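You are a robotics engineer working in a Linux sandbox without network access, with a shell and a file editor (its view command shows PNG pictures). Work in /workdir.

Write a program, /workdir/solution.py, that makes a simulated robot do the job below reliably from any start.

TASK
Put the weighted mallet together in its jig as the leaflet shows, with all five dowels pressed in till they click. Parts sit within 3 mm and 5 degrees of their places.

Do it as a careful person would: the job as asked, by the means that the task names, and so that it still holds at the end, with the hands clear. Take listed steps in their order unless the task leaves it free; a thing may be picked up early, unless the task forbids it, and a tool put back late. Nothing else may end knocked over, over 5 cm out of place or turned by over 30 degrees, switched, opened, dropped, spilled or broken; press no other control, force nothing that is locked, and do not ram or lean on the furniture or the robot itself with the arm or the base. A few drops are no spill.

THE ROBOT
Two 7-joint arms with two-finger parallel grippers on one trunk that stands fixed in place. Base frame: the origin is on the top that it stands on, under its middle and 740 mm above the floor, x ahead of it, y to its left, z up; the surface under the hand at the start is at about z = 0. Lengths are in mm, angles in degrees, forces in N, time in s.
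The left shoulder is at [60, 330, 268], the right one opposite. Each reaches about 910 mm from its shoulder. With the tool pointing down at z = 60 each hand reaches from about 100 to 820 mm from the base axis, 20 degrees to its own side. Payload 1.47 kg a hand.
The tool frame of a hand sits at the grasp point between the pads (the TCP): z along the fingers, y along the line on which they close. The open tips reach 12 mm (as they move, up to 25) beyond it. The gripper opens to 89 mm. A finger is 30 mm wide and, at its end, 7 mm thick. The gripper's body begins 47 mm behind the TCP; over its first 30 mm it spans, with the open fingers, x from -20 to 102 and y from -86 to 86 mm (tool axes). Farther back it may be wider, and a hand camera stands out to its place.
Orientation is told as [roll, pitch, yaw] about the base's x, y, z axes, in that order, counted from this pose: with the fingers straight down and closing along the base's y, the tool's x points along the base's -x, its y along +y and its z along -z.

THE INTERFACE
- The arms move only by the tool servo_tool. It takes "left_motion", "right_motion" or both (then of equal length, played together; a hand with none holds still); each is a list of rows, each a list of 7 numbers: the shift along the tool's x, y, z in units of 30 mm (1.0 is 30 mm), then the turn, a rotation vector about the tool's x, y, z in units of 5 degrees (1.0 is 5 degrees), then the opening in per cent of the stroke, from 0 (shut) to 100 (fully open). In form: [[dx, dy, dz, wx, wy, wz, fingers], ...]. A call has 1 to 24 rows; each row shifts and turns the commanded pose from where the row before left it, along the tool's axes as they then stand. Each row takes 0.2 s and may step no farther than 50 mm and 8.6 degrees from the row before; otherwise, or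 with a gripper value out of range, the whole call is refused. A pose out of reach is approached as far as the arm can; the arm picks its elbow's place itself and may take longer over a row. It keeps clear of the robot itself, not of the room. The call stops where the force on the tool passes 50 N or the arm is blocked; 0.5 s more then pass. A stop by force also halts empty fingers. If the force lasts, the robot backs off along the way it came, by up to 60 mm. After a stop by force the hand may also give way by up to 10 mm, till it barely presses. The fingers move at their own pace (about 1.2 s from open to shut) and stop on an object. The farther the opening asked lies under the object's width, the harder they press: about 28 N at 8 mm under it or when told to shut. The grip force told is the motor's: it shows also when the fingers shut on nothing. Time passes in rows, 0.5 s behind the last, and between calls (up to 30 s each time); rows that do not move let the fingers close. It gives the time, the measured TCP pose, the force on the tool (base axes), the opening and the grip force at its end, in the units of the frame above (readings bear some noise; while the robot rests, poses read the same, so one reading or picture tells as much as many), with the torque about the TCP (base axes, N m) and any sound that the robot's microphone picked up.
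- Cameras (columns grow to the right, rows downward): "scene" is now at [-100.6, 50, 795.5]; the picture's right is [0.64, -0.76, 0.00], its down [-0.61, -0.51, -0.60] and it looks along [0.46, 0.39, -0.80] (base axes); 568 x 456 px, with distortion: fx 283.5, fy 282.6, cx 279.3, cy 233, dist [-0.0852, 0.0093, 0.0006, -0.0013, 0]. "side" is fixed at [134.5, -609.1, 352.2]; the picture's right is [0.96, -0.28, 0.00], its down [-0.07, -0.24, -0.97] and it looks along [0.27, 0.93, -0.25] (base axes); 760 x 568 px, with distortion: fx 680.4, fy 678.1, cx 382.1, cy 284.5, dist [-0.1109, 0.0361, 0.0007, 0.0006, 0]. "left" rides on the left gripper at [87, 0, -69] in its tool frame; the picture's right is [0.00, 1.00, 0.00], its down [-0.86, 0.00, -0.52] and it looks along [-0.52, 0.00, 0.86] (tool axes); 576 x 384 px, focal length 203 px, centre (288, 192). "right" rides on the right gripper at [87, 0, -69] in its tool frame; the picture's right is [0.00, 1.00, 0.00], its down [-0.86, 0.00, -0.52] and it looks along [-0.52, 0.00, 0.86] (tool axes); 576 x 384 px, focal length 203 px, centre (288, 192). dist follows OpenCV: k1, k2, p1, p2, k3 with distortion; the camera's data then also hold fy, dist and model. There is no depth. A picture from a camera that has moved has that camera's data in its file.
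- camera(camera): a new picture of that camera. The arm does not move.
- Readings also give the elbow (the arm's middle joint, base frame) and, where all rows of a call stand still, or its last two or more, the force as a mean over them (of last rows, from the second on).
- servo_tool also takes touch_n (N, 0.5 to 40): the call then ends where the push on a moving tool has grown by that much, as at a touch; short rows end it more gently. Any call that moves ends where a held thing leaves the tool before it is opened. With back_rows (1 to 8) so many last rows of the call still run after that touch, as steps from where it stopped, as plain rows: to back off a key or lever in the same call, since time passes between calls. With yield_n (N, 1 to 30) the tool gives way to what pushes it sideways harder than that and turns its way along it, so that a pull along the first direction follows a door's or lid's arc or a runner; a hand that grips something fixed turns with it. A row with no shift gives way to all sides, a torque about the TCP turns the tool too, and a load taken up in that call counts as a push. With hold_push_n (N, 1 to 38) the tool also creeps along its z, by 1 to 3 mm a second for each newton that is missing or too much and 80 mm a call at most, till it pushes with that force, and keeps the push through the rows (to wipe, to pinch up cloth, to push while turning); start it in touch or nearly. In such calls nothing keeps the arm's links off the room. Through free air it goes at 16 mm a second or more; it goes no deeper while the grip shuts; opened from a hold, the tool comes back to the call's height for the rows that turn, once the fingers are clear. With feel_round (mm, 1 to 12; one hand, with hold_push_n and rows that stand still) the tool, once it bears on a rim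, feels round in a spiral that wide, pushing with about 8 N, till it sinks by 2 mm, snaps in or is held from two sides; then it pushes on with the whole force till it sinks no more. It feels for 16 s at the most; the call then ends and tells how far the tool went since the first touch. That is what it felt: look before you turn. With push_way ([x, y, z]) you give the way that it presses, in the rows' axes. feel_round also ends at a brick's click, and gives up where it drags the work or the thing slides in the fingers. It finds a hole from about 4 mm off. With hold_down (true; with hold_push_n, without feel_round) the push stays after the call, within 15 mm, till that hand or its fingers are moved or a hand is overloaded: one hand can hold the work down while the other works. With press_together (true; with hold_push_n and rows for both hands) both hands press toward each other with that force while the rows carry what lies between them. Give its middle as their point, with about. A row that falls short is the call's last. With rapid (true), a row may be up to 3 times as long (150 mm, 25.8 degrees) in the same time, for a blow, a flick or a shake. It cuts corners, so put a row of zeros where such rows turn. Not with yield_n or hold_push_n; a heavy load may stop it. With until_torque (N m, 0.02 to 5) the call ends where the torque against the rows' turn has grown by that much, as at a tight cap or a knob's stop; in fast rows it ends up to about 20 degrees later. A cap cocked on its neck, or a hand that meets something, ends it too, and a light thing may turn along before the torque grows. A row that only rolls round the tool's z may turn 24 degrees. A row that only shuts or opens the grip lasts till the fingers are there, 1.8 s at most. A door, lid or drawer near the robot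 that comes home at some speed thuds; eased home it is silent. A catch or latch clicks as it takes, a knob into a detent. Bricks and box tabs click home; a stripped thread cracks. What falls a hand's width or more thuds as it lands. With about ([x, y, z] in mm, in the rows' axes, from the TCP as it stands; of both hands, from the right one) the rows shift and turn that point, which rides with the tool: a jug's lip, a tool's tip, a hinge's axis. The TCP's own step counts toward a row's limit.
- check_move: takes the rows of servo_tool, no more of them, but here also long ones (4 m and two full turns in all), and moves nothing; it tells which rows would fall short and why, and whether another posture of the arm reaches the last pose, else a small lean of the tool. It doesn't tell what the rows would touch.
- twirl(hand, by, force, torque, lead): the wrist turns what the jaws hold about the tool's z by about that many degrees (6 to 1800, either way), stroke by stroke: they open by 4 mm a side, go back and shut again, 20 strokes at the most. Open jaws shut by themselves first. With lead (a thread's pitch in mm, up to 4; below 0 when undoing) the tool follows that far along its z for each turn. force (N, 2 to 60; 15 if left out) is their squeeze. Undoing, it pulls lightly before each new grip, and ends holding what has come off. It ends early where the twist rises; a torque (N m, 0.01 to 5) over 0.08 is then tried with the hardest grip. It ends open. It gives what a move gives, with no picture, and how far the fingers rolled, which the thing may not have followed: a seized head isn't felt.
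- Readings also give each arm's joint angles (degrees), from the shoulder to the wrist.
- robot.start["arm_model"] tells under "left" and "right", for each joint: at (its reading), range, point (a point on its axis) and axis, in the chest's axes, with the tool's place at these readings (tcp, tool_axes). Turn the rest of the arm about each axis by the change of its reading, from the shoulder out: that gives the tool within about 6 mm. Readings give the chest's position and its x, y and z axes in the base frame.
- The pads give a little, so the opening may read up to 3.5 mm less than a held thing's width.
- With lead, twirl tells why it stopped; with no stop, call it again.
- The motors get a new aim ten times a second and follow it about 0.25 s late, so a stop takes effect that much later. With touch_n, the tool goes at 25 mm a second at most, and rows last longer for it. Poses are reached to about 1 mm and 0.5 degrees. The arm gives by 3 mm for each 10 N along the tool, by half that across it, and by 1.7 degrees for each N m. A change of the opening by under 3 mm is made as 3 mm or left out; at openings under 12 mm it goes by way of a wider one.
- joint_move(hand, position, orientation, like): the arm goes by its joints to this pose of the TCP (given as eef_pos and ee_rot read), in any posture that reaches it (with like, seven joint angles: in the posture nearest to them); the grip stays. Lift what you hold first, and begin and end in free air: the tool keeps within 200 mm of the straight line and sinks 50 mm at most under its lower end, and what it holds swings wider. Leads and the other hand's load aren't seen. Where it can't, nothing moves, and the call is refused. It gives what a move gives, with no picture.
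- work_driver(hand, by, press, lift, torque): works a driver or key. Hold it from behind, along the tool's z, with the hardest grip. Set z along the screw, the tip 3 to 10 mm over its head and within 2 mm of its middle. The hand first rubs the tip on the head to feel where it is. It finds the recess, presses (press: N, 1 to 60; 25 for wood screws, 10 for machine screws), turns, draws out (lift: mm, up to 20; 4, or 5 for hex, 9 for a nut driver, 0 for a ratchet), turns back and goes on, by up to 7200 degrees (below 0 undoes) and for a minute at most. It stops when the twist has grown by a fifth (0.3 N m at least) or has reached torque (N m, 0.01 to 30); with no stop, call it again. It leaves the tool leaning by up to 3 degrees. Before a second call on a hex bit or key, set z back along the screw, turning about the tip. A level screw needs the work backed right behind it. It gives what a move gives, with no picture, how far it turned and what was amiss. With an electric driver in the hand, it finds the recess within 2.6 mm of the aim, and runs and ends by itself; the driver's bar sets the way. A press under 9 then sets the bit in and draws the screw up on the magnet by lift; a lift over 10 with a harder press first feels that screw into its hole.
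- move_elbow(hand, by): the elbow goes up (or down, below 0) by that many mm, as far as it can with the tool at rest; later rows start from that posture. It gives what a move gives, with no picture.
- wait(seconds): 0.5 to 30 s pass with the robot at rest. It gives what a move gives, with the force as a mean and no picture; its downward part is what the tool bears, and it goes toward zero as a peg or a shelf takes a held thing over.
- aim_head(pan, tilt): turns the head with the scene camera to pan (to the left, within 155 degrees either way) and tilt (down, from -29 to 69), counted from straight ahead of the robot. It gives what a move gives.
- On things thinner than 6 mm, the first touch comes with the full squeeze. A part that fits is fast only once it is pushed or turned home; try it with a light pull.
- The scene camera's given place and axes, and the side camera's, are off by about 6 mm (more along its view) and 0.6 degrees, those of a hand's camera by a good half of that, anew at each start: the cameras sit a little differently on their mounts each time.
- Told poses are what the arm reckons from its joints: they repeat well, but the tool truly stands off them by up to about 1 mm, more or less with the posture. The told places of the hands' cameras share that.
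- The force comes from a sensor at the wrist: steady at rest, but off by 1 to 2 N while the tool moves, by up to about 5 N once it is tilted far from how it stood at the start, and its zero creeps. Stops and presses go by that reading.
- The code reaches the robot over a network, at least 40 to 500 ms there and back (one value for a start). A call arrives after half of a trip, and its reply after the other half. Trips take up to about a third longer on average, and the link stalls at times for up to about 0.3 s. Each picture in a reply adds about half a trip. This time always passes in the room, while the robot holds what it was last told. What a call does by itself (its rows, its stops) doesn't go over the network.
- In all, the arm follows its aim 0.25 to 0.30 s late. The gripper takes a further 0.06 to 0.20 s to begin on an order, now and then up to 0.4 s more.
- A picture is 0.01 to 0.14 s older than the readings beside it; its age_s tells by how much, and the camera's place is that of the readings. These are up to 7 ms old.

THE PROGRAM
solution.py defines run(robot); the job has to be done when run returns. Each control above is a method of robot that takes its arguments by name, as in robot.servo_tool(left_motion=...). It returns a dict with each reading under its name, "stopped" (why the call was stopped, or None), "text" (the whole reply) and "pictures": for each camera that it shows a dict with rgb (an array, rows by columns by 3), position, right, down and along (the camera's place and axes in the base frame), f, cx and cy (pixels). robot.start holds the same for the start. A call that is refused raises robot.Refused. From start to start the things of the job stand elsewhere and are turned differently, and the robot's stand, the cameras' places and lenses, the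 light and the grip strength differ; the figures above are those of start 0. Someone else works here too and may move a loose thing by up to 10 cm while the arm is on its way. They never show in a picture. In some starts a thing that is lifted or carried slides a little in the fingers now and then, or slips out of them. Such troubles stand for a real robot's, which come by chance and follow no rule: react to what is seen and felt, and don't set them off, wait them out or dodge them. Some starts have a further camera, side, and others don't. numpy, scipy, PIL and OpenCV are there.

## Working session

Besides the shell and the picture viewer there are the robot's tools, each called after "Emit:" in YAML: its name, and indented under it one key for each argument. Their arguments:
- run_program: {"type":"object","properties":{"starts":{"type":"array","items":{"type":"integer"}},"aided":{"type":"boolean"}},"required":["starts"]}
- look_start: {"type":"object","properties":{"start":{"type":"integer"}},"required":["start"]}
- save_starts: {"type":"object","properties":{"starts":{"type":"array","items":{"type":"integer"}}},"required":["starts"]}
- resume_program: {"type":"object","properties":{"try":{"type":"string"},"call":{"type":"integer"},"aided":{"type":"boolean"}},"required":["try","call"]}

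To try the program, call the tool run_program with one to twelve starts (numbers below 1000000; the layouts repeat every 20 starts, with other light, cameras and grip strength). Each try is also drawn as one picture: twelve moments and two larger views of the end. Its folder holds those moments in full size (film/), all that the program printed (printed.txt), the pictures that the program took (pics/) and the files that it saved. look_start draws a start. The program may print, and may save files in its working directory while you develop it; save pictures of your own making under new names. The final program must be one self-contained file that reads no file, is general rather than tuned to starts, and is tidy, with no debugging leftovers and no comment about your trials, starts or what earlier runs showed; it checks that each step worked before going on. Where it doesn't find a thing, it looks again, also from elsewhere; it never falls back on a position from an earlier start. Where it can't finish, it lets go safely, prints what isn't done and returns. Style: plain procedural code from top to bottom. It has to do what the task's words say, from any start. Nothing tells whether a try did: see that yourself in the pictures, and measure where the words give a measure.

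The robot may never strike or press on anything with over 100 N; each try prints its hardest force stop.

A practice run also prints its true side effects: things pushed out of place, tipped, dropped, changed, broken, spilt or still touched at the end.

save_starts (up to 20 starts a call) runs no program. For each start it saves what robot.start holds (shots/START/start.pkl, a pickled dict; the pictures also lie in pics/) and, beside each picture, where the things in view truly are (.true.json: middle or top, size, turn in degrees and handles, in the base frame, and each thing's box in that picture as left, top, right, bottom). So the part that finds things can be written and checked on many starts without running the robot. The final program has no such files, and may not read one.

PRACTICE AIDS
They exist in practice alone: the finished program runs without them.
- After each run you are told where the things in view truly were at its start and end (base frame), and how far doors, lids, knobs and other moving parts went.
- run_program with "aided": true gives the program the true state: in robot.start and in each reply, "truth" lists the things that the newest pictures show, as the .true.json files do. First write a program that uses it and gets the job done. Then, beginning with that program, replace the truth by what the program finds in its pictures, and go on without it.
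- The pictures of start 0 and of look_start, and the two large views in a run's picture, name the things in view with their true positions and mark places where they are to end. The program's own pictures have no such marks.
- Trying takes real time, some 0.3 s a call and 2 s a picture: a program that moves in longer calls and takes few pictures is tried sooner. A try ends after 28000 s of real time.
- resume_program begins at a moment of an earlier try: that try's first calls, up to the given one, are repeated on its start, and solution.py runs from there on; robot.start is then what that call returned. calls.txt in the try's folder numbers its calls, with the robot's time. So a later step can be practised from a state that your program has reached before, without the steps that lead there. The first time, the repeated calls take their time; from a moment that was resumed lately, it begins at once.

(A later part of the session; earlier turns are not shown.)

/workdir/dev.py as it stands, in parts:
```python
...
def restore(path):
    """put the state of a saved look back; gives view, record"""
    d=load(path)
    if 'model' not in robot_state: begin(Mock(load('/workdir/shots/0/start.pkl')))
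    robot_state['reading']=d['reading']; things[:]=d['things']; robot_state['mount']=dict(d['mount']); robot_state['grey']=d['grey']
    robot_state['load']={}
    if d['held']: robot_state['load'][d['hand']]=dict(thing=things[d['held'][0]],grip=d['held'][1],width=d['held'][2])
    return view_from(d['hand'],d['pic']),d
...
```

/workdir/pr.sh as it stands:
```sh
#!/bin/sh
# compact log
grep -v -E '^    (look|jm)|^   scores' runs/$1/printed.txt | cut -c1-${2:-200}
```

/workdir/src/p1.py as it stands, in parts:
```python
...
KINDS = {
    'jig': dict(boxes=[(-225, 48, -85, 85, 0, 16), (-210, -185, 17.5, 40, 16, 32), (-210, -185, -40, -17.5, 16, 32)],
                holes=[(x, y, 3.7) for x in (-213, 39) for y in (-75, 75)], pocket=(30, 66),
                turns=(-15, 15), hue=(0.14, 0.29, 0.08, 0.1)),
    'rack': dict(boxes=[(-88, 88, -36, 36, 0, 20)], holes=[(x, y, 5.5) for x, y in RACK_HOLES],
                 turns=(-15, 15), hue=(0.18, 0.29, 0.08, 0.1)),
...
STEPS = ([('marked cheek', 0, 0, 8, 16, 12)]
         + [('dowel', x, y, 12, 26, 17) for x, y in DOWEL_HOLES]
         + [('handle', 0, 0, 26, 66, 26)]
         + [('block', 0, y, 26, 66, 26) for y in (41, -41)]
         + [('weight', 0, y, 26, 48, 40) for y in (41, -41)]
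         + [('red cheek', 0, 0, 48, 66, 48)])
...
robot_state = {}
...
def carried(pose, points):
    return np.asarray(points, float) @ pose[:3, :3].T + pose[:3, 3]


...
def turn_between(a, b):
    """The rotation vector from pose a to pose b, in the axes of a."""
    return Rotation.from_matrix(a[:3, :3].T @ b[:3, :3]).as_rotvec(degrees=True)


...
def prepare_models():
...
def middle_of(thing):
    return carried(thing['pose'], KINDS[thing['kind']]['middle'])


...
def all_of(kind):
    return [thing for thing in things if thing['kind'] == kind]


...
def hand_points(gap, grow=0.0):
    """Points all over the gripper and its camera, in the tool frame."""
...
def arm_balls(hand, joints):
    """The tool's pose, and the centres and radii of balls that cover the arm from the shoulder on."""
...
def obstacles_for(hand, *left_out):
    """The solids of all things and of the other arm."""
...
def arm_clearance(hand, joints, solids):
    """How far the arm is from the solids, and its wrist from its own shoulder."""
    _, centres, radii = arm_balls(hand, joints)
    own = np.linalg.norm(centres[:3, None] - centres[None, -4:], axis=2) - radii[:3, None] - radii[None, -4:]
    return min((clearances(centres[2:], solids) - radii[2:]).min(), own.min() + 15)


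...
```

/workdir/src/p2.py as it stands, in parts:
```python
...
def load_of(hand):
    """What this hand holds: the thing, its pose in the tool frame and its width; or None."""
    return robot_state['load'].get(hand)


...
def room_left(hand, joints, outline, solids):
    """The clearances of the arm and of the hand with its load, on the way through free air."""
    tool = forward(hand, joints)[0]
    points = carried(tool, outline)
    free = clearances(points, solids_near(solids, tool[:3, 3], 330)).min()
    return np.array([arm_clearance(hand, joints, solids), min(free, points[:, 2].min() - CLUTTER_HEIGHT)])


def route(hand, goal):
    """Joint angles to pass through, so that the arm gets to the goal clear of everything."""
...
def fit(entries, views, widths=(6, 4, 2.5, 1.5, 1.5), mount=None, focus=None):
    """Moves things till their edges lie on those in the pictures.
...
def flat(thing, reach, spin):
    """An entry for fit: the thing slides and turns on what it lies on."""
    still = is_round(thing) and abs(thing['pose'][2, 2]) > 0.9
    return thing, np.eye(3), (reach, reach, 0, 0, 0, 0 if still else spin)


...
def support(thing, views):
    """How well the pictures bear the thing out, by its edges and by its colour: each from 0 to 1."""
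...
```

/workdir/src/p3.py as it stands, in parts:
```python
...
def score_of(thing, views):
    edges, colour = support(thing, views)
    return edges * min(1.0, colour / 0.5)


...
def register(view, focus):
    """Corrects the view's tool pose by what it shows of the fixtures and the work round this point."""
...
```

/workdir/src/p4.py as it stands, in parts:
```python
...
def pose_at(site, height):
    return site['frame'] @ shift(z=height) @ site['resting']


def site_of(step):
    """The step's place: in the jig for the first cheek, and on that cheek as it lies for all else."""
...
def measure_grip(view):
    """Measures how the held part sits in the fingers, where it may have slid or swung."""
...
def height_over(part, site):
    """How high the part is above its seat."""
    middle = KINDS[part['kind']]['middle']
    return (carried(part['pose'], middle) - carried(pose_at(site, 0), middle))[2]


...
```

View /workdir/v/a.png

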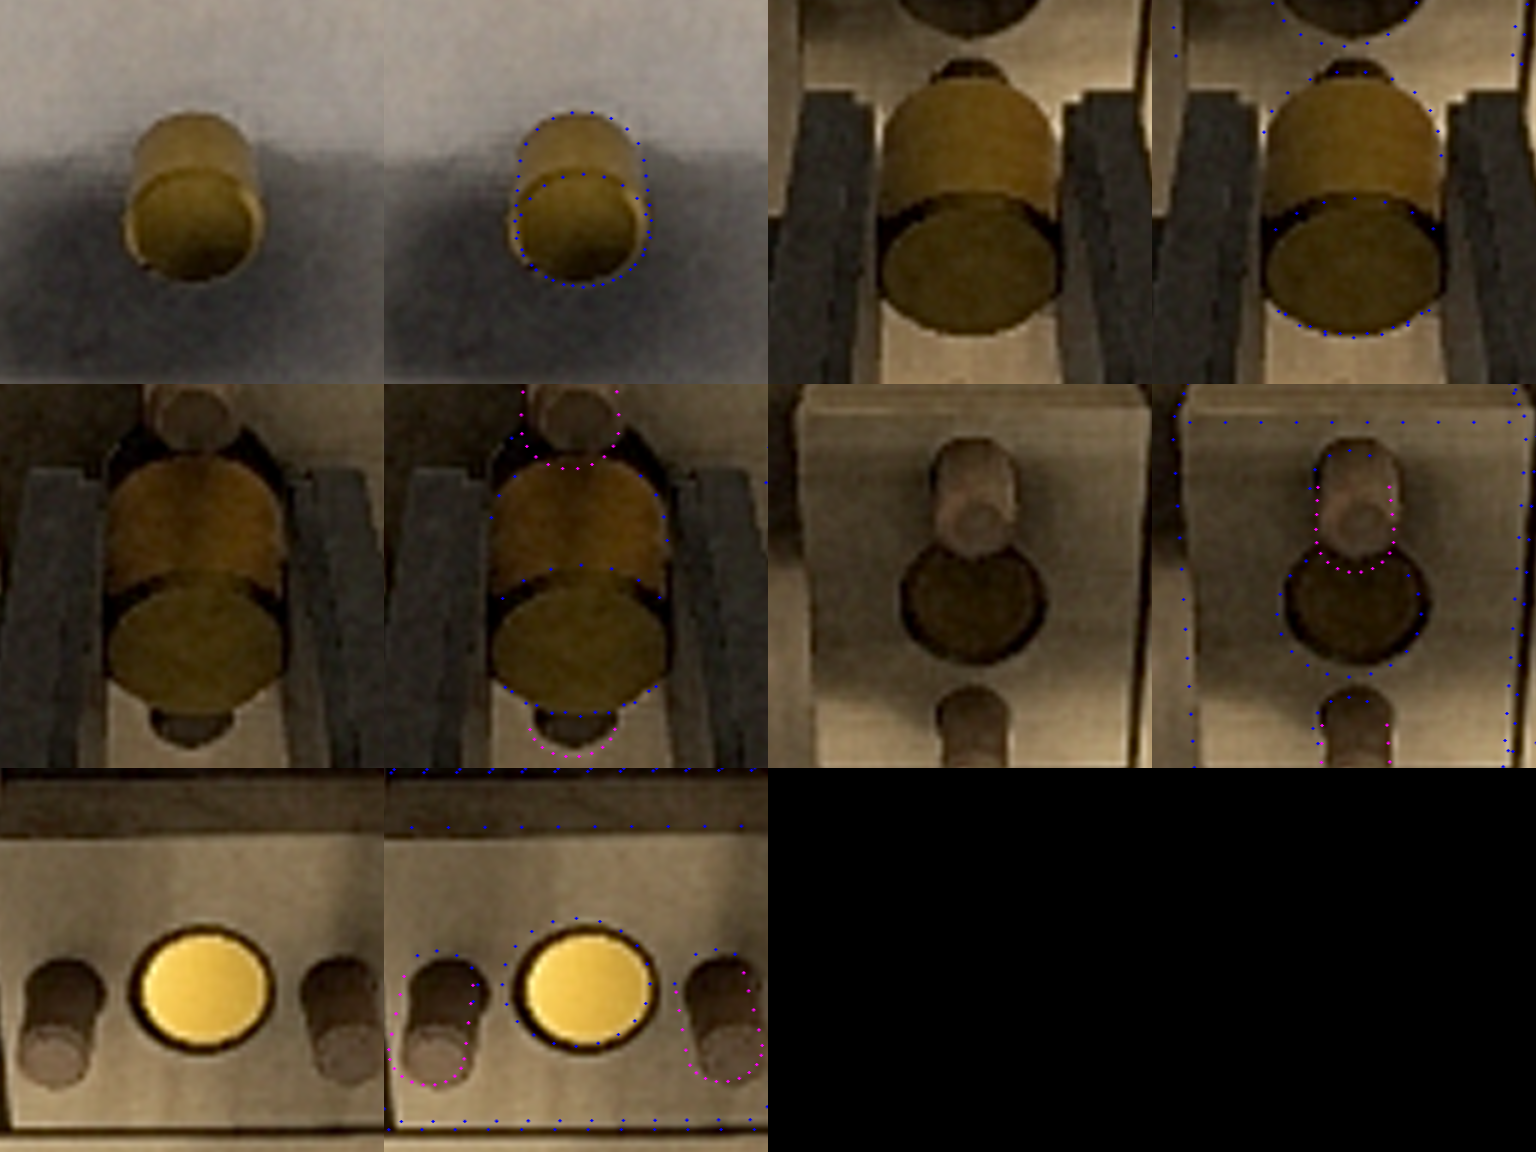

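```bash
cd /workdir; cat > t6.py <<'E'
exec(open('/workdir/dev.py').read())
R='runs/007_start0/'
restore(R+'v060.pkl')
for ch,r in ((1,9.4),(1,9.0),(1.2,8.8),(1.5,8.5),(1.5,8.8),(1.5,9.1),(2,8.3)):
    KINDS['weight'].update(chamfer=ch,holes=[(0,0,r)]); prepare_models()
    out=[]
    v,d=restore(R+'v060.pkl'); w=min(all_of('weight'),key=lambda t:middle_of(t)[0])
    fit([flat(w,3,3)],[v]); out.append(f'table {support(w,[v])[0]:.2f}')
    v,d=restore(R+'v061.pkl'); g=load_of('left')['grip']; s=measure_grip(v); l=load_of('left')
    m=KINDS['weight']['middle']
    out.append(f"held {s:.2f} {np.round(carried(l['grip'],m)-carried(g,m),1)} {np.round(turn_between(g,l['grip']),1)}")
    for n in (64,65,66):
        v,d=restore(R+f'v{n:03d}.pkl'); w=max(all_of('weight'),key=lambda t:middle_of(t)[2]); site=site_of(STEPS[9]); w['lost']=True
        v=register(v,site['frame'][:3,3]); finds=[]
        for h in (0,4,8):
            w['pose']=pose_at(site,h)
            fit([(w, np.eye(3), (0.6, 0.6, 1.5, 0.4, 0.4, 0))], [v], (3, 2, 1.5, 1.5))
            finds.append((round(score_of(w,[v]),2),round(height_over(w,site),1)))
        out.append(str([tuple(map(float,f)) for f in finds]))
    print(ch,r,*out)
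E
python t6.py; ./pr.sh 007_start1 170 | grep -v REFUSED | head -60
```

```text
1 9.4 table 0.63 held 0.65 [-0.7  0.   0.4] [-0.   5.6 -0. ] [(0.53, 1.4), (0.55, 3.0), (0.56, 4.5)] [(0.6, -0.2), (0.71, 3.0), (0.7, 4.5)] [(0.62, -0.2), (0.7, 3.0), (0.71, 4.6)]
1 9.0 table 0.61 held 0.66 [-0.3  0.  -0.1] [ 0.  6. -0.] [(0.53, 1.6), (0.51, 3.2), (0.51, 4.8)] [(0.78, -0.0), (0.65, 3.0), (0.6, 4.9)] [(0.78, -0.0), (0.62, 3.3), (0.6, 4.7)]
1.2 8.8 table 0.60 held 0.69 [-0.6  0.   0. ] [-0.  -0.1 -0. ] [(0.5, 1.7), (0.51, 3.4), (0.5, 5.0)] [(0.85, -0.1), (0.6, 3.1), (0.58, 5.1)] [(0.85, -0.1), (0.59, 3.2), (0.55, 4.9)]
1.5 8.5 table 0.63 held 0.70 [-0.  -0.  -0.7] [-0.   0.3 -0. ] [(0.49, 1.9), (0.51, 3.6), (0.5, 5.3)] [(0.81, 0.3), (0.79, 1.6), (0.54, 5.4)] [(0.8, 0.3), (0.8, 1.6), (0.51, 5.2)]
1.5 8.8 table 0.61 held 0.69 [-0.3 -0.  -0.3] [-0.  -0.1 -0. ] [(0.51, 1.8), (0.52, 3.4), (0.51, 5.1)] [(0.85, 0.2), (0.58, 2.7), (0.57, 5.1)] [(0.85, 0.2), (0.6, 3.2), (0.55, 5.0)]
1.5 9.1 table 0.63 held 0.66 [-0.4  0.1 -0.2] [ 0.  -0.3  0. ] [(0.52, 1.7), (0.53, 3.3), (0.53, 4.9)] [(0.77, -0.1), (0.66, 3.2), (0.64, 4.9)] [(0.78, -0.1), (0.65, 3.2), (0.64, 4.8)]
2 8.3 table 0.60 held 0.66 [ 0.5 -0.1 -1.4] [-0.   0.4  0. ] [(0.48, 2.2), (0.5, 3.9), (0.5, 5.5)] [(0.71, 0.7), (0.75, 1.9), (0.53, 5.6)] [(0.71, 0.6), (0.74, 1.8), (0.49, 5.5)]
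survey [40s] mount [-3.0, 0.3, 0.2] [-0.18, 0.11, 0.15]
   ('jig', [464.5, 150.2, 0.0], 0.28) 
   ('rack', [380.3, -10.6, 0.0], 0.32) 
   ('wall', [0.0, 537.4, 0.0], 0.0) 
   ('leaflet', [576.9, 59.7, 0.0], 3.28) 
   ('leaflet', [582.9, -567.3, 0.0], 0.28) 
   marked cheek [254.5, 421.6, 9.0] yaw 138.0 tilt 0.0 | err [-1.5, -0.4, -0.0] dyaw 0.0 ttilt 0 
   red cheek [409.6, 411.6, 9.0] yaw 36.7 tilt 0.0 | err [-1.4, 0.6, 0.0] dyaw 0.7 ttilt 0 
   handle [347.8, 281.8, 11.0] yaw -0.8 tilt 0.0 | err [-0.2, -0.2, 0.0] dyaw 0.2 ttilt 0 
   block [209.8, -153.6, 11.0] yaw 99.6 tilt 0.0 | err [0.8, -0.6, 0.0] dyaw 0.6 ttilt 0 
   block [233.4, -1.4, 11.0] yaw 93.7 tilt 0.0 | err [0.4, -1.4, 0.0] dyaw 0.7 ttilt 0 
   weight [369.2, -91.6, 10.5] yaw 0.3 tilt 0.0 | err [0.2, -0.6, -0.5] ttilt 0 
   weight [366.4, -155.3, 10.5] yaw 0.3 tilt 0.0 | err [0.4, -0.3, -0.5] ttilt 0 
STEP ('marked cheek', 0, 0) [40s] real 29
  confirm True [0.83, 0.79] marked cheek [255.5, 421.5, 9.0] yaw 138.1 tilt 0.0 | err [-0.5, -0.5, -0.0] dyaw 0.1 ttilt 0
  pick left final head 48 tilt 0 w 58+20 tcp [0.0, 0.0, 27.1]
  grip 0.69 d [0.2, 0.2, 0.1] rot [0.2, 0.1, -0.3] reg [-0.2, 0.1, -0.2] marked cheek [464.1, 150.6, 91.1] yaw -179.7 tilt 0.2 | err [0.1, -0.4, 0.1] dyaw 0.3 ttilt 0
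Trying again, as the marked cheek slipped out of the fingers.
  seek marked cheek [464.6, 150.5, 42.7] yaw -179.7 tilt 0.2 | err [0.6, -0.5, -48.3] dyaw 0.3 ttilt 0
  settled 0.00 (3 views) marked cheek [464.5, 150.3, 17.1] yaw 0.6 tilt 0.1 | err [-0.5, 0.3, 0.1] dyaw 0.6 ttilt 0
  settled 0.00 (3 views) marked cheek [464.5, 150.3, 17.1] yaw 0.6 tilt 0.1 | err [-0.5, 0.3, 0.1] dyaw 0.6 ttilt 0
  settled 0.00 (3 views) marked cheek [464.5, 150.3, 17.4] yaw 0.6 tilt 0.1 | err [-0.5, 0.3, 0.4] dyaw 0.6 ttilt 0
  settled 0.00 (12 views) marked cheek [464.5, 150.3, 17.2] yaw 0.6 tilt 0.2 | err [-0.5, 0.3, 0.2] dyaw 0.6 ttilt 0
  settled 0.00 (12 views) marked cheek [464.5, 150.3, 17.2] yaw -179.4 tilt 0.2 | err [-0.5, 0.3, 0.2] dyaw 0.6 ttilt 0
  settled 0.00 (3 views) marked cheek [464.4, 150.1, 17.4] yaw 0.6 tilt 0.0 | err [-0.6, 0.1, 0.4] dyaw 0.6 ttilt 0
  settled 0.00 (21 views) marked cheek [464.5, 150.3, 17.4] yaw 0.6 tilt 0.2 | err [-0.5, 0.3, 0.4] dyaw 0.6 ttilt 0
  settled 0.00 (21 views) marked cheek [464.5, 150.3, 17.4] yaw -179.4 tilt 0.2 | err [-0.5, 0.3, 0.4] dyaw 0.6 ttilt 0
  settled 0.00 (3 views) marked cheek [464.3, 150.2, 17.3] yaw 0.6 tilt 0.2 | err [-0.7, 0.2, 0.3] dyaw 0.6 ttilt 0
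Trying again, as the marked cheek was not found.
  seek marked cheek [464.6, 150.5, 42.7] yaw -179.7 tilt 0.2 | err [-0.4, 0.5, 25.7] dyaw 0.3 ttilt 0
  settled 0.00 (3 views) marked cheek [464.4, 150.0, 17.8] yaw 0.6 tilt 0.1 | err [-0.6, -0.0, 0.8] dyaw 0.6 ttilt 0
  settled 0.00 (3 views) marked cheek [464.4, 150.0, 17.8] yaw 0.6 tilt 0.1 | err [-0.6, -0.0, 0.8] dyaw 0.6 ttilt 0
  settled 0.00 (3 views) marked cheek [464.6, 150.1, 17.4] yaw 0.5 tilt 0.1 | err [-0.4, 0.1, 0.4] dyaw 0.5 ttilt 0
  settled 0.00 (12 views) marked cheek [464.7, 150.2, 17.7] yaw 0.5 tilt 0.7 | err [-0.3, 0.2, 0.7] dyaw 0.5 ttilt 0
  settled 0.00 (12 views) marked cheek [464.7, 150.2, 17.7] yaw -179.5 tilt 0.7 | err [-0.3, 0.2, 0.7] dyaw 0.5 ttilt 0
  settled 0.00 (3 views) marked cheek [464.6, 150.2, 17.5] yaw 0.6 tilt 0.1 | err [-0.4, 0.2, 0.5] dyaw 0.6 ttilt 0
  settled 0.00 (21 views) marked cheek [464.6, 150.2, 17.6] yaw 0.5 tilt 0.3 | err [-0.4, 0.2, 0.6] dyaw 0.5 ttilt 0
  settled 0.00 (21 views) marked cheek [464.6, 150.2, 17.6] yaw -179.5 tilt 0.3 | err [-0.4, 0.2, 0.6] dyaw 0.5 ttilt 0
  settled 0.00 (3 views) marked cheek [464.3, 150.3, 17.2] yaw 0.7 tilt 0.0 | err [-0.7, 0.3, 0.2] dyaw 0.7 ttilt 0
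Trying again, as the marked cheek was not found.
  seek marked cheek [464.6, 150.5, 42.7] yaw -179.7 tilt 0.2 | err [-0.4, 0.5, 25.7] dyaw 0.3 ttilt 0
  settled 0.00 (3 views) marked cheek [464.6, 150.2, 17.4] yaw 0.6 tilt 0.0 | err [-0.4, 0.2, 0.4] dyaw 0.6 ttilt 0
  settled 0.00 (3 views) marked cheek [464.6, 150.2, 17.4] yaw 0.6 tilt 0.1 | err [-0.4, 0.2, 0.4] dyaw 0.6 ttilt 0
  settled 0.00 (3 views) marked cheek [464.5, 150.2, 17.3] yaw 0.6 tilt 0.2 | err [-0.5, 0.2, 0.3] dyaw 0.6 ttilt 0
  settled 0.00 (12 views) marked cheek [464.6, 150.4, 17.5] yaw -179.3 tilt 0.2 | err [-0.4, 0.4, 0.5] dyaw 0.7 ttilt 0
  settled 0.00 (12 views) marked cheek [464.6, 150.4, 17.5] yaw -179.3 tilt 0.2 | err [-0.4, 0.4, 0.5] dyaw 0.7 ttilt 0
  settled 0.00 (3 views) marked cheek [464.5, 150.3, 17.4] yaw -179.4 tilt 0.1 | err [-0.5, 0.3, 0.4] dyaw 0.6 ttilt 0
  settled 0.00 (21 views) marked cheek [464.5, 150.4, 17.3] yaw -179.4 tilt 0.0 | err [-0.5, 0.4, 0.3] dyaw 0.6 ttilt 0
  settled 0.00 (21 views) marked cheek [464.5, 150.4, 17.3] yaw -179.4 tilt 0.0 | err [-0.5, 0.4, 0.3] dyaw 0.6 ttilt 0
  settled 0.00 (3 views) marked cheek [464.6, 149.9, 17.4] yaw -179.4 tilt 0.0 | err [-0.4, -0.1, 0.4] dyaw 0.6 ttilt 0
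Trying again, as the marked cheek was not found.
  seek marked cheek [464.6, 150.5, 42.7] yaw -179.7 tilt 0.2 | err [-0.4, 0.5, 25.7] dyaw 0.3 ttilt 0
  settled 0.00 (3 views) marked cheek [464.5, 150.2, 17.5] yaw 0.6 tilt 0.1 | err [-0.5, 0.2, 0.5] dyaw 0.6 ttilt 0
  settled 0.00 (3 views) marked cheek [464.5, 150.2, 17.5] yaw -179.4 tilt 0.1 | err [-0.5, 0.2, 0.5] dyaw 0.6 ttilt 0
  settled 0.00 (3 views) marked cheek [464.6, 150.0, 17.5] yaw 0.5 tilt 0.0 | err [-0.4, 0.0, 0.5] dyaw 0.5 ttilt 0
  settled 0.00 (12 views) marked cheek [464.6, 150.2, 17.6] yaw 0.6 tilt 0.1 | err [-0.4, 0.2, 0.6] dyaw 0.6 ttilt 0
  settled 0.00 (12 views) marked cheek [464.6, 150.2, 17.5] yaw -179.4 tilt 0.1 | err [-0.4, 0.2, 0.5] dyaw 0.6 ttilt 0
  settled 0.00 (3 views) marked cheek [464.2, 150.1, 17.4] yaw 0.5 tilt 0.1 | err [-0.8, 0.1, 0.4] dyaw 0.5 ttilt 0
Trying again, as the arm was stopped on its way: stopped (left hand): the arm was blocked; the commanded pose is now the measured one.
  seek marked cheek [464.6, 150.5, 42.7] yaw -179.7 tilt 0.2 | err [-0.4, 0.5, 25.7] dyaw 0.3 ttilt 0
```

```bash
cd /workdir; grep -n -B8 -A3 "arm was blocked" runs/007_start1/printed.txt | cut -c1-220 | head -60; tail -30 runs/007_start1/printed.txt | cut -c1-250; cat t2.py
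```

```text
236-    jm left [466.0, 148.0, 140.0] like [24.0, 2.0, 0.0, 130.0, -0.0, 48.0, -46.0] got [14.0, 2.0, 10.0, 130.0, -0.0, 48.0, -46.0] 
237-    look 96 look_at [496s]
238-  settled 0.00 (3 views) marked cheek [464.2, 150.1, 17.4] yaw 0.5 tilt 0.1 | err [-0.8, 0.1, 0.4] dyaw 0.5 ttilt 0
239-    look 97 look_at [501s]
240-    look 98 look_at [504s]
241-    look 99 look_at [508s]
242-    look 100 look_at [511s]
243-    look 101 look_at [515s]
244:    jm left [135.0, 119.0, 240.0] like [37.0, -21.0, 25.0, 134.0, -170.0, -66.0, -113.0] got [33.0, -44.0, -10.0, 144.0, -2.0, 105.0, -30.0] stopped (left hand): the arm was blocked; the commanded pose is now the mea
245:Trying again, as the arm was stopped on its way: stopped (left hand): the arm was blocked; the commanded pose is now the measured one.
246-  seek marked cheek [464.6, 150.5, 42.7] yaw -179.7 tilt 0.2 | err [-0.4, 0.5, 25.7] dyaw 0.3 ttilt 0
247-    look 102 look_at [522s]
248-    look 103 look_at [526s]
  settled 0.00 (12 views) marked cheek [464.5, 150.3, 17.5] yaw 0.6 tilt 0.1 | err [-0.5, 0.3, 0.5] dyaw 0.6 ttilt 0
  settled 0.00 (12 views) marked cheek [464.5, 150.3, 17.5] yaw -179.4 tilt 0.1 | err [-0.5, 0.3, 0.5] dyaw 0.6 ttilt 0
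    jm left [354.0, -102.0, 334.0] like [27.0, -12.0, 13.0, 130.0, -105.0, -17.0, 17.0] got [23.0, -12.0, 17.0, 129.0, -104.0, -18.0, 17.0] 
    jm left [466.0, 153.0, 140.0] like [24.0, 2.0, 0.0, 131.0, -0.0, 48.0, 94.0] got [16.0, 2.0, 8.0, 131.0, -0.0, 47.0, 94.0] 
    look 258 look_at [1326s]
    jm left [466.0, 153.0, 140.0] like [24.0, 2.0, 0.0, 131.0, -0.0, 48.0, 24.0] got [14.0, 2.0, 9.0, 130.0, -0.0, 48.0, 24.0] 
    look 259 look_at [1329s]
    jm left [466.0, 153.0, 140.0] like [24.0, 2.0, 0.0, 131.0, -0.0, 48.0, -46.0] got [13.0, 2.0, 10.0, 130.0, -1.0, 48.0, -46.0] 
    look 260 look_at [1333s]
  settled 0.00 (3 views) marked cheek [464.6, 150.2, 17.5] yaw 0.6 tilt 0.1 | err [-0.4, 0.2, 0.5] dyaw 0.6 ttilt 0
    jm left [186.0, -111.0, 240.0] like [74.0, -2.0, 0.0, 118.0, -0.0, 65.0, 57.0] got [64.0, -2.0, 10.0, 118.0, 0.0, 65.0, 57.0] 
    look 261 look_at [1337s]
    look 262 look_at [1341s]
    look 263 look_at [1345s]
    look 264 look_at [1348s]
    look 265 look_at [1351s]
    jm left [135.0, 119.0, 240.0] like [37.0, -21.0, 25.0, 134.0, -170.0, -66.0, -141.0] got [36.0, -21.0, 25.0, 134.0, -170.0, -66.0, -141.0] 
    look 266 look_at [1358s]
  settled 0.00 (21 views) marked cheek [464.6, 150.4, 17.5] yaw 0.6 tilt 0.1 | err [-0.4, 0.4, 0.5] dyaw 0.6 ttilt 0
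  settled 0.00 (21 views) marked cheek [464.6, 150.4, 17.5] yaw -179.4 tilt 0.1 | err [-0.4, 0.4, 0.5] dyaw 0.6 ttilt 0
    jm left [466.0, 152.0, 140.0] like [24.0, 2.0, 0.0, 130.0, -0.0, 48.0, 94.0] got [11.0, 2.0, 13.0, 130.0, -0.0, 48.0, 94.0] 
    look 267 look_at [1372s]
    jm left [466.0, 152.0, 140.0] like [24.0, 2.0, 0.0, 130.0, -0.0, 48.0, 24.0] got [10.0, 2.0, 14.0, 130.0, -0.0, 48.0, 24.0] 
    look 268 look_at [1376s]
    jm left [466.0, 152.0, 140.0] like [24.0, 2.0, 0.0, 130.0, -0.0, 48.0, -46.0] got [9.0, 2.0, 15.0, 130.0, -1.0, 48.0, -46.0] 
    look 269 look_at [1380s]
  settled 0.00 (3 views) marked cheek [464.4, 150.2, 17.4] yaw 0.6 tilt 0.1 | err [-0.6, 0.2, 0.4] dyaw 0.6 ttilt 0
Trying again, as the marked cheek was not found.
Giving up, as the marked cheek could not be put in its place. Not in place: marked cheek, dowel, dowel, dowel, dowel, dowel, handle, block, block, weight, weight, red cheek
END [1382s] real 650 looks 269
exec(open('/workdir/dev.py').read())
NAMES={'marked cheek':('marked cheek',-90),'red cheek':('red cheek',-90),'mallet handle':('handle',90),'core block':('block',90),'brass weight':('weight',0)}
def setup(s):
    st=load(f'shots/{s}/start.pkl'); begin(Mock(st)); robot_state['reading']=dict(st)
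    J=true_jig(s); jig=shift(*J)
    things.append(dict(kind='jig',pose=jig,fixed=True)); things.append(dict(kind='rack',pose=jig@shift(-85,-160),fixed=True))
    things.append(dict(kind='wall',pose=shift(y=J[1]+390)))
    things.append(dict(kind='leaflet',pose=jig@shift(116,-715)@turn(y=36)))
    things.extend(dict(kind='dowel', pose=all_of('rack')[0]['pose'] @ shift(x, y, 4)) for x, y in RACK_HOLES)
    for n,p,sz,yaw in L[s]:
        if n=='leaflet' and p[1]>J[1]-400: things.append(dict(kind='leaflet',pose=shift(p[0],p[1])@turn(z=yaw+90)@shift(-92)@turn(y=36)))
        if n in NAMES:
            k,d=NAMES[n]; things.append(dict(kind=k,pose=shift(p[0],p[1])@turn(z=yaw+d)@shift(95 if k=='handle' else 0)))
            robot_state['spots'].append(middle_of(things[-1])*(1,1,0))
    robot_state['calibrated']={'left','right'}
LOG=[]
def set_arm(hand,joints):
    tool=forward(hand,joints)[0]; r=robot_state['reading']
    r[hand+'_joint angles']=list(joints); r[hand+'_eef_pos']=list(tool[:3,3]); r[hand+'_ee_rot']=list(Rotation.from_matrix((tool@FINGERS_DOWN)[:3,:3]).as_euler('xyz',degrees=True))
    robot_state['aim'][hand]=tool
    for h,l in robot_state['load'].items(): l['thing']['pose']=tool_of(h)@l['grip']
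def call(control,**a):
    if control=='joint_move':
        LOG.append(np.round(a['like']).astype(int).tolist()); set_arm(a['hand'],np.array(a['like']))
    return ''
def glide(hand,target,stride=20,touch=None):
    j=solve_joints(hand,target,joints_of(hand))
    if j is None: print('   GLIDE FAIL'); return False
    set_arm(hand,j); return False
def look(hand): return dict(hand=hand)
def sim_step(step,part=None,verbose=False):
    if part is None:
        part=min([t for t in all_of(step[0]) if not t.get('fixed')],key=lambda t:middle_of(t)[0])
    for k in range(4):
        t0=time.time(); LOG.clear()
        park('right')
        plan=next_move(part,site_of(step)); hand=plan['hand']; site=plan['site']; tp=time.time()-t0
        hover=hover_over(plan['tool'])
        travel(hand,hover,posture_for(hand,[plan['tool'],hover],obstacles_for(hand,part))); n1=len(LOG); j1=LOG[-1]
        glide(hand,plan['tool'])
        grip=grip_of(part,plan['tool']); robot_state['load'][hand]=dict(thing=part,grip=grip,width=plan['width']); robot_state['reading'][hand+'_finger_gap']=plan['width']
        low = pose_at(site, site['release']) @ inverse(grip)
        hover = raised(pose_at(site, site['entry'] + 16) @ inverse(grip), outline_of(hand))
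        travel(hand, hover, posture_for(hand, [low, hover], surroundings(hand)))
        glide(hand,low); robot_state['load'].clear(); part['pose']=pose_at(site,0); rise(hand); robot_state['reading'][hand+'_finger_gap']=STROKE
        tl=angle_between(plan['tool'][:3,2],(0,0,-1)); g=inverse(grip)
        odd=hand!='left' or not site['final'] or tl>1 or plan['spare']<20 or len(LOG)>2 or abs(j1[4])>90 or abs(j1[2])>1 or time.time()-t0>2
        if odd or verbose: print('  ',step[0],hand,'final' if site['final'] else 'spare %s'%np.round(site['frame'][:3,3]),'at',np.round(plan['tool'][:3,3]),'head %.0f tilt %.0f'%(heading_of(plan['tool'][:3,0]),tl),'w',plan['width'],'spare',plan['spare'],'tcp in part',np.round(g[:3,3],1),'put head %.0f'%heading_of(low[:3,0]),'ways',n1,len(LOG)-n1,j1,'t %.1f %.1f'%(tp,time.time()-t0))
        if site['final']: part['fixed']=True; return
    print('   NOT DONE')
if __name__=='__main__':
  for s in map(int,sys.argv[1:]):
    setup(s); print('layout',s)
    try:
        park('right'); print('   park',LOG); LOG.clear()
        n=len(looks_round('left', carried(jig_pose(), (-70, -60, 0)), 170, (90, 0, -90)))+len(overview()); print('   views',n,len(LOG))
        for step in STEPS: sim_step(step,verbose=s==0)
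    except Trouble as e: print('   TROUBLE',e)
```

```bash
cd /workdir; ls runs/007_start1 | grep -v '^v'; awk '{ if ($0 ~ /51[0-9]\.|52[0-3]\./) print }' runs/007_start1/calls.txt | cut -c1-330 | head -20; python - <<'E'
exec(open('/workdir/dev.py').read())
for n in (100,101,102):
    v,d=restore(f'runs/007_start1/v{n:03d}.pkl'); print({k:v for k,v in d['reading'].items() if 'joint' in k or 'eef' in k or 'elbow' in k})
print(robot_state['model']['left']['range'])
E
```

```text
calls.txt
film
film.png
pics
printed.txt
solution.py
320 510.0 s joint_move
321 511.1 s wait
322 511.1 s camera
323 514.1 s joint_move
324 515.2 s wait
325 515.2 s camera
326 517.8 s joint_move
327 521.1 s joint_move
328 522.2 s wait
329 522.2 s camera
{'left_eef_pos': [423.2, 379.2, 239.7], 'left_joint angles': [-7.5, -20.4, -0.2, 135.4, 0.0, 64.9, 3.1], 'left_elbow': [7.1, 323.0, 561.0], 'right_eef_pos': [320.1, -420.3, 320.2], 'right_joint angles': [-18.4, -40.4, -0.6, 136.3, -0.3, 83.9, 126.1], 'right_elbow': [-82.2, -283.0, 524.9]}
{'left_eef_pos': [183.4, 348.8, 240.1], 'left_joint angles': [-7.7, -81.0, -0.5, 163.6, -0.5, 97.3, 2.9], 'left_elbow': [-219.0, 293.0, 366.1], 'right_eef_pos': [320.1, -420.2, 320.2], 'right_joint angles': [-18.4, -40.4, -0.6, 136.3, -0.3, 83.9, 126.1], 'right_elbow': [-82.2, -283.0, 524.9]}
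{'left_eef_pos': [464.7, 150.8, 150.0], 'left_joint angles': [23.5, 0.6, 0.4, 130.0, 0.1, 49.3, 93.9], 'left_elbow': [110.9, 308.1, 561.0], 'right_eef_pos': [320.1, -420.2, 320.2], 'right_joint angles': [-18.4, -40.4, -0.6, 136.3, -0.3, 83.9, 126.1], 'right_elbow': [-82.2, -283.0, 524.9]}
[[-175.  175.]
 [-116.  118.]
 [-175.  175.]
 [  -3.  181.]
 [-175.  175.]
 [ -95.  178.]
 [-175.  175.]]
```

```bash
cd /workdir; python - <<'E'
exec(open('/workdir/dev.py').read())
v,d=restore('runs/007_start1/v101.pkl')
np.set_printoptions(precision=0,suppress=True)
sol=obstacles_for('left')
for j in ([-7.7,-81,-0.5,163.6,-0.5,97.3,2.9],[33,-44,-10,144,-2,105,-30],[37,-21,25,134,-170,-66,-113]):
    j=np.array(j,float); tool,c,r=arm_balls('left',j); print(tool[:3,3],tool[:3,2].round(2)*100,tool[:3,0]*100,'clear',arm_clearance('left',j,sol), room_left('left',j,hand_points(88),sol))
    print(c)
print(route('left',np.array([37,-21,25,134,-170,-66,-113.])))
E
grep -n "jm left \[135.0, 119" runs/007_start1/printed.txt | cut -c1-200
```

```text
[184. 349. 240.] [   0.    0. -100.] [98. 19.  0.] clear 41.566812825909224 [42. 71.]
[[  60.  330.  268.]
 [  69.  263.  268.]
 [ -30.  272.  283.]
 [-128.  282.  299.]
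 [-227.  291.  314.]
 [-219.  293.  366.]
 [-229.  367.  365.]
 [-145.  360.  395.]
 [ -61.  353.  426.]
 [  24.  346.  456.]
 [ 108.  338.  487.]
 [ 116.  279.  487.]
 [ 183.  349.  390.]
 [ 183.  349.  330.]]
[199. 274. 274.] [-42.  12. -90.] [ 47. -82. -33.] clear -12.874057648799067 [-13. 102.]
[[  60.  330.  268.]
 [  23.  273.  268.]
 [ -22.  329.  338.]
 [ -66.  385.  408.]
 [-111.  441.  479.]
 [ -75.  428.  515.]
 [ -42.  495.  506.]
 [  29.  441.  511.]
 [ 100.  386.  517.]
 [ 171.  332.  523.]
 [ 242.  277.  529.]
 [ 216.  224.  534.]
 [ 262.  256.  409.]
 [ 237.  263.  355.]]
[132. 119. 240.] [  -1.    0. -100.] [98. 18. -1.] clear 86.24869020866288 [86. 75.]
[[ 60. 330. 268.]
 [ 19. 276. 268.]
 [  5. 315. 359.]
 [-10. 354. 450.]
 [-24. 393. 542.]
 [ -2. 349. 559.]
 [ 63. 385. 570.]
 [ 91. 303. 549.]
 [120. 220. 528.]
 [148. 138. 507.]
 [177.  55. 486.]
 [227.  88. 486.]
 [134. 119. 390.]
 [133. 119. 330.]]
[array([  37.,  -21.,   25.,  134., -170.,  -66., -113.])]
63:    jm left [135.0, 119.0, 240.0] like [37.0, -21.0, 25.0, 134.0, -170.0, -66.0, -162.0] got [38.0, -21.0, 24.0, 134.0, -171.0, -66.0, -162.0] 
79:    jm left [135.0, 119.0, 240.0] like [37.0, -21.0, 25.0, 134.0, -170.0, -66.0, -128.0] got [35.0, -21.0, 26.0, 134.0, -170.0, -66.0, -129.0] 
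113:    jm left [135.0, 119.0, 240.0] like [37.0, -21.0, 25.0, 134.0, -170.0, -66.0, -75.0] got [35.0, -21.0, 27.0, 134.0, -170.0, -66.0, -76.0] 
137:    jm left [135.0, 119.0, 240.0] like [37.0, -21.0, 25.0, 134.0, -170.0, -66.0, -58.0] got [38.0, -21.0, 24.0, 134.0, -171.0, -66.0, -58.0] 
167:    jm left [135.0, 119.0, 240.0] like [37.0, -21.0, 25.0, 134.0, -170.0, -66.0, -115.0] got [35.0, -22.0, 26.0, 134.0, -170.0, -66.0, -116.0] 
193:    jm left [135.0, 119.0, 240.0] like [37.0, -21.0, 25.0, 134.0, -170.0, -66.0, -37.0] got [36.0, -21.0, 26.0, 134.0, -170.0, -66.0, -37.0] 
228:    jm left [135.0, 119.0, 240.0] like [37.0, -21.0, 25.0, 134.0, -170.0, -66.0, -144.0] got [37.0, -21.0, 25.0, 134.0, -170.0, -66.0, -145.0] 
244:    jm left [135.0, 119.0, 240.0] like [37.0, -21.0, 25.0, 134.0, -170.0, -66.0, -113.0] got [33.0, -44.0, -10.0, 144.0, -2.0, 105.0, -30.0] stopped (left hand): the arm was blocked; the commanded
261:    jm left [135.0, 119.0, 240.0] like [37.0, -21.0, 25.0, 134.0, -170.0, -66.0, -156.0] got [39.0, -21.0, 24.0, 134.0, -171.0, -65.0, -155.0] 
283:    jm left [135.0, 119.0, 240.0] like [37.0, -21.0, 25.0, 134.0, -170.0, -66.0, -50.0] got [35.0, -21.0, 26.0, 134.0, -170.0, -66.0, -51.0] 
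326:    jm left [135.0, 119.0, 240.0] like [37.0, -21.0, 25.0, 134.0, -170.0, -66.0, 151.0] got [33.0, -22.0, 28.0, 134.0, -169.0, -66.0, 148.0] 
347:    jm left [135.0, 119.0, 240.0] like [37.0, -21.0, 25.0, 134.0, -170.0, -66.0, -49.0] got [36.0, -21.0, 26.0, 134.0, -170.0, -66.0, -50.0] 
381:    jm left [135.0, 119.0, 240.0] like [37.0, -21.0, 25.0, 134.0, -170.0, -66.0, -86.0] got [34.0, -22.0, 27.0, 134.0, -169.0, -66.0, -87.0] 
405:    jm left [135.0, 119.0, 240.0] like [37.0, -21.0, 25.0, 134.0, -170.0, -66.0, -57.0] got [36.0, -21.0, 26.0, 134.0, -170.0, -66.0, -58.0] 
446:    jm left [135.0, 119.0, 240.0] like [37.0, -21.0, 25.0, 134.0, -170.0, -66.0, -63.0] got [36.0, -21.0, 26.0, 134.0, -170.0, -66.0, -63.0] 
464:    jm left [135.0, 119.0, 240.0] like [37.0, -21.0, 25.0, 134.0, -170.0, -66.0, -77.0] got [36.0, -21.0, 26.0, 134.0, -170.0, -66.0, -78.0] 
505:    jm left [135.0, 119.0, 240.0] like [37.0, -21.0, 25.0, 134.0, -170.0, -66.0, -55.0] got [37.0, -21.0, 25.0, 134.0, -170.0, -66.0, -56.0] 
529:    jm left [135.0, 119.0, 240.0] like [37.0, -21.0, 25.0, 134.0, -170.0, -66.0, -35.0] got [34.0, -22.0, 27.0, 134.0, -169.0, -66.0, -36.0] 
566:    jm left [135.0, 119.0, 240.0] like [37.0, -21.0, 25.0, 134.0, -170.0, -66.0, 164.0] got [32.0, -22.0, 28.0, 134.0, -169.0, -66.0, 161.0] 
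584:    jm left [135.0, 119.0, 240.0] like [37.0, -21.0, 25.0, 134.0, -170.0, -66.0, -109.0] got [35.0, -22.0, 26.0, 134.0, -170.0, -66.0, -110.0] 
622:    jm left [135.0, 119.0, 240.0] like [37.0, -21.0, 25.0, 134.0, -170.0, -66.0, -37.0] got [38.0, -21.0, 24.0, 134.0, -171.0, -66.0, -37.0] 
640:    jm left [135.0, 119.0, 240.0] like [37.0, -21.0, 25.0, 134.0, -170.0, -66.0, -141.0] got [36.0, -21.0, 25.0, 134.0, -170.0, -66.0, -141.0] 
```

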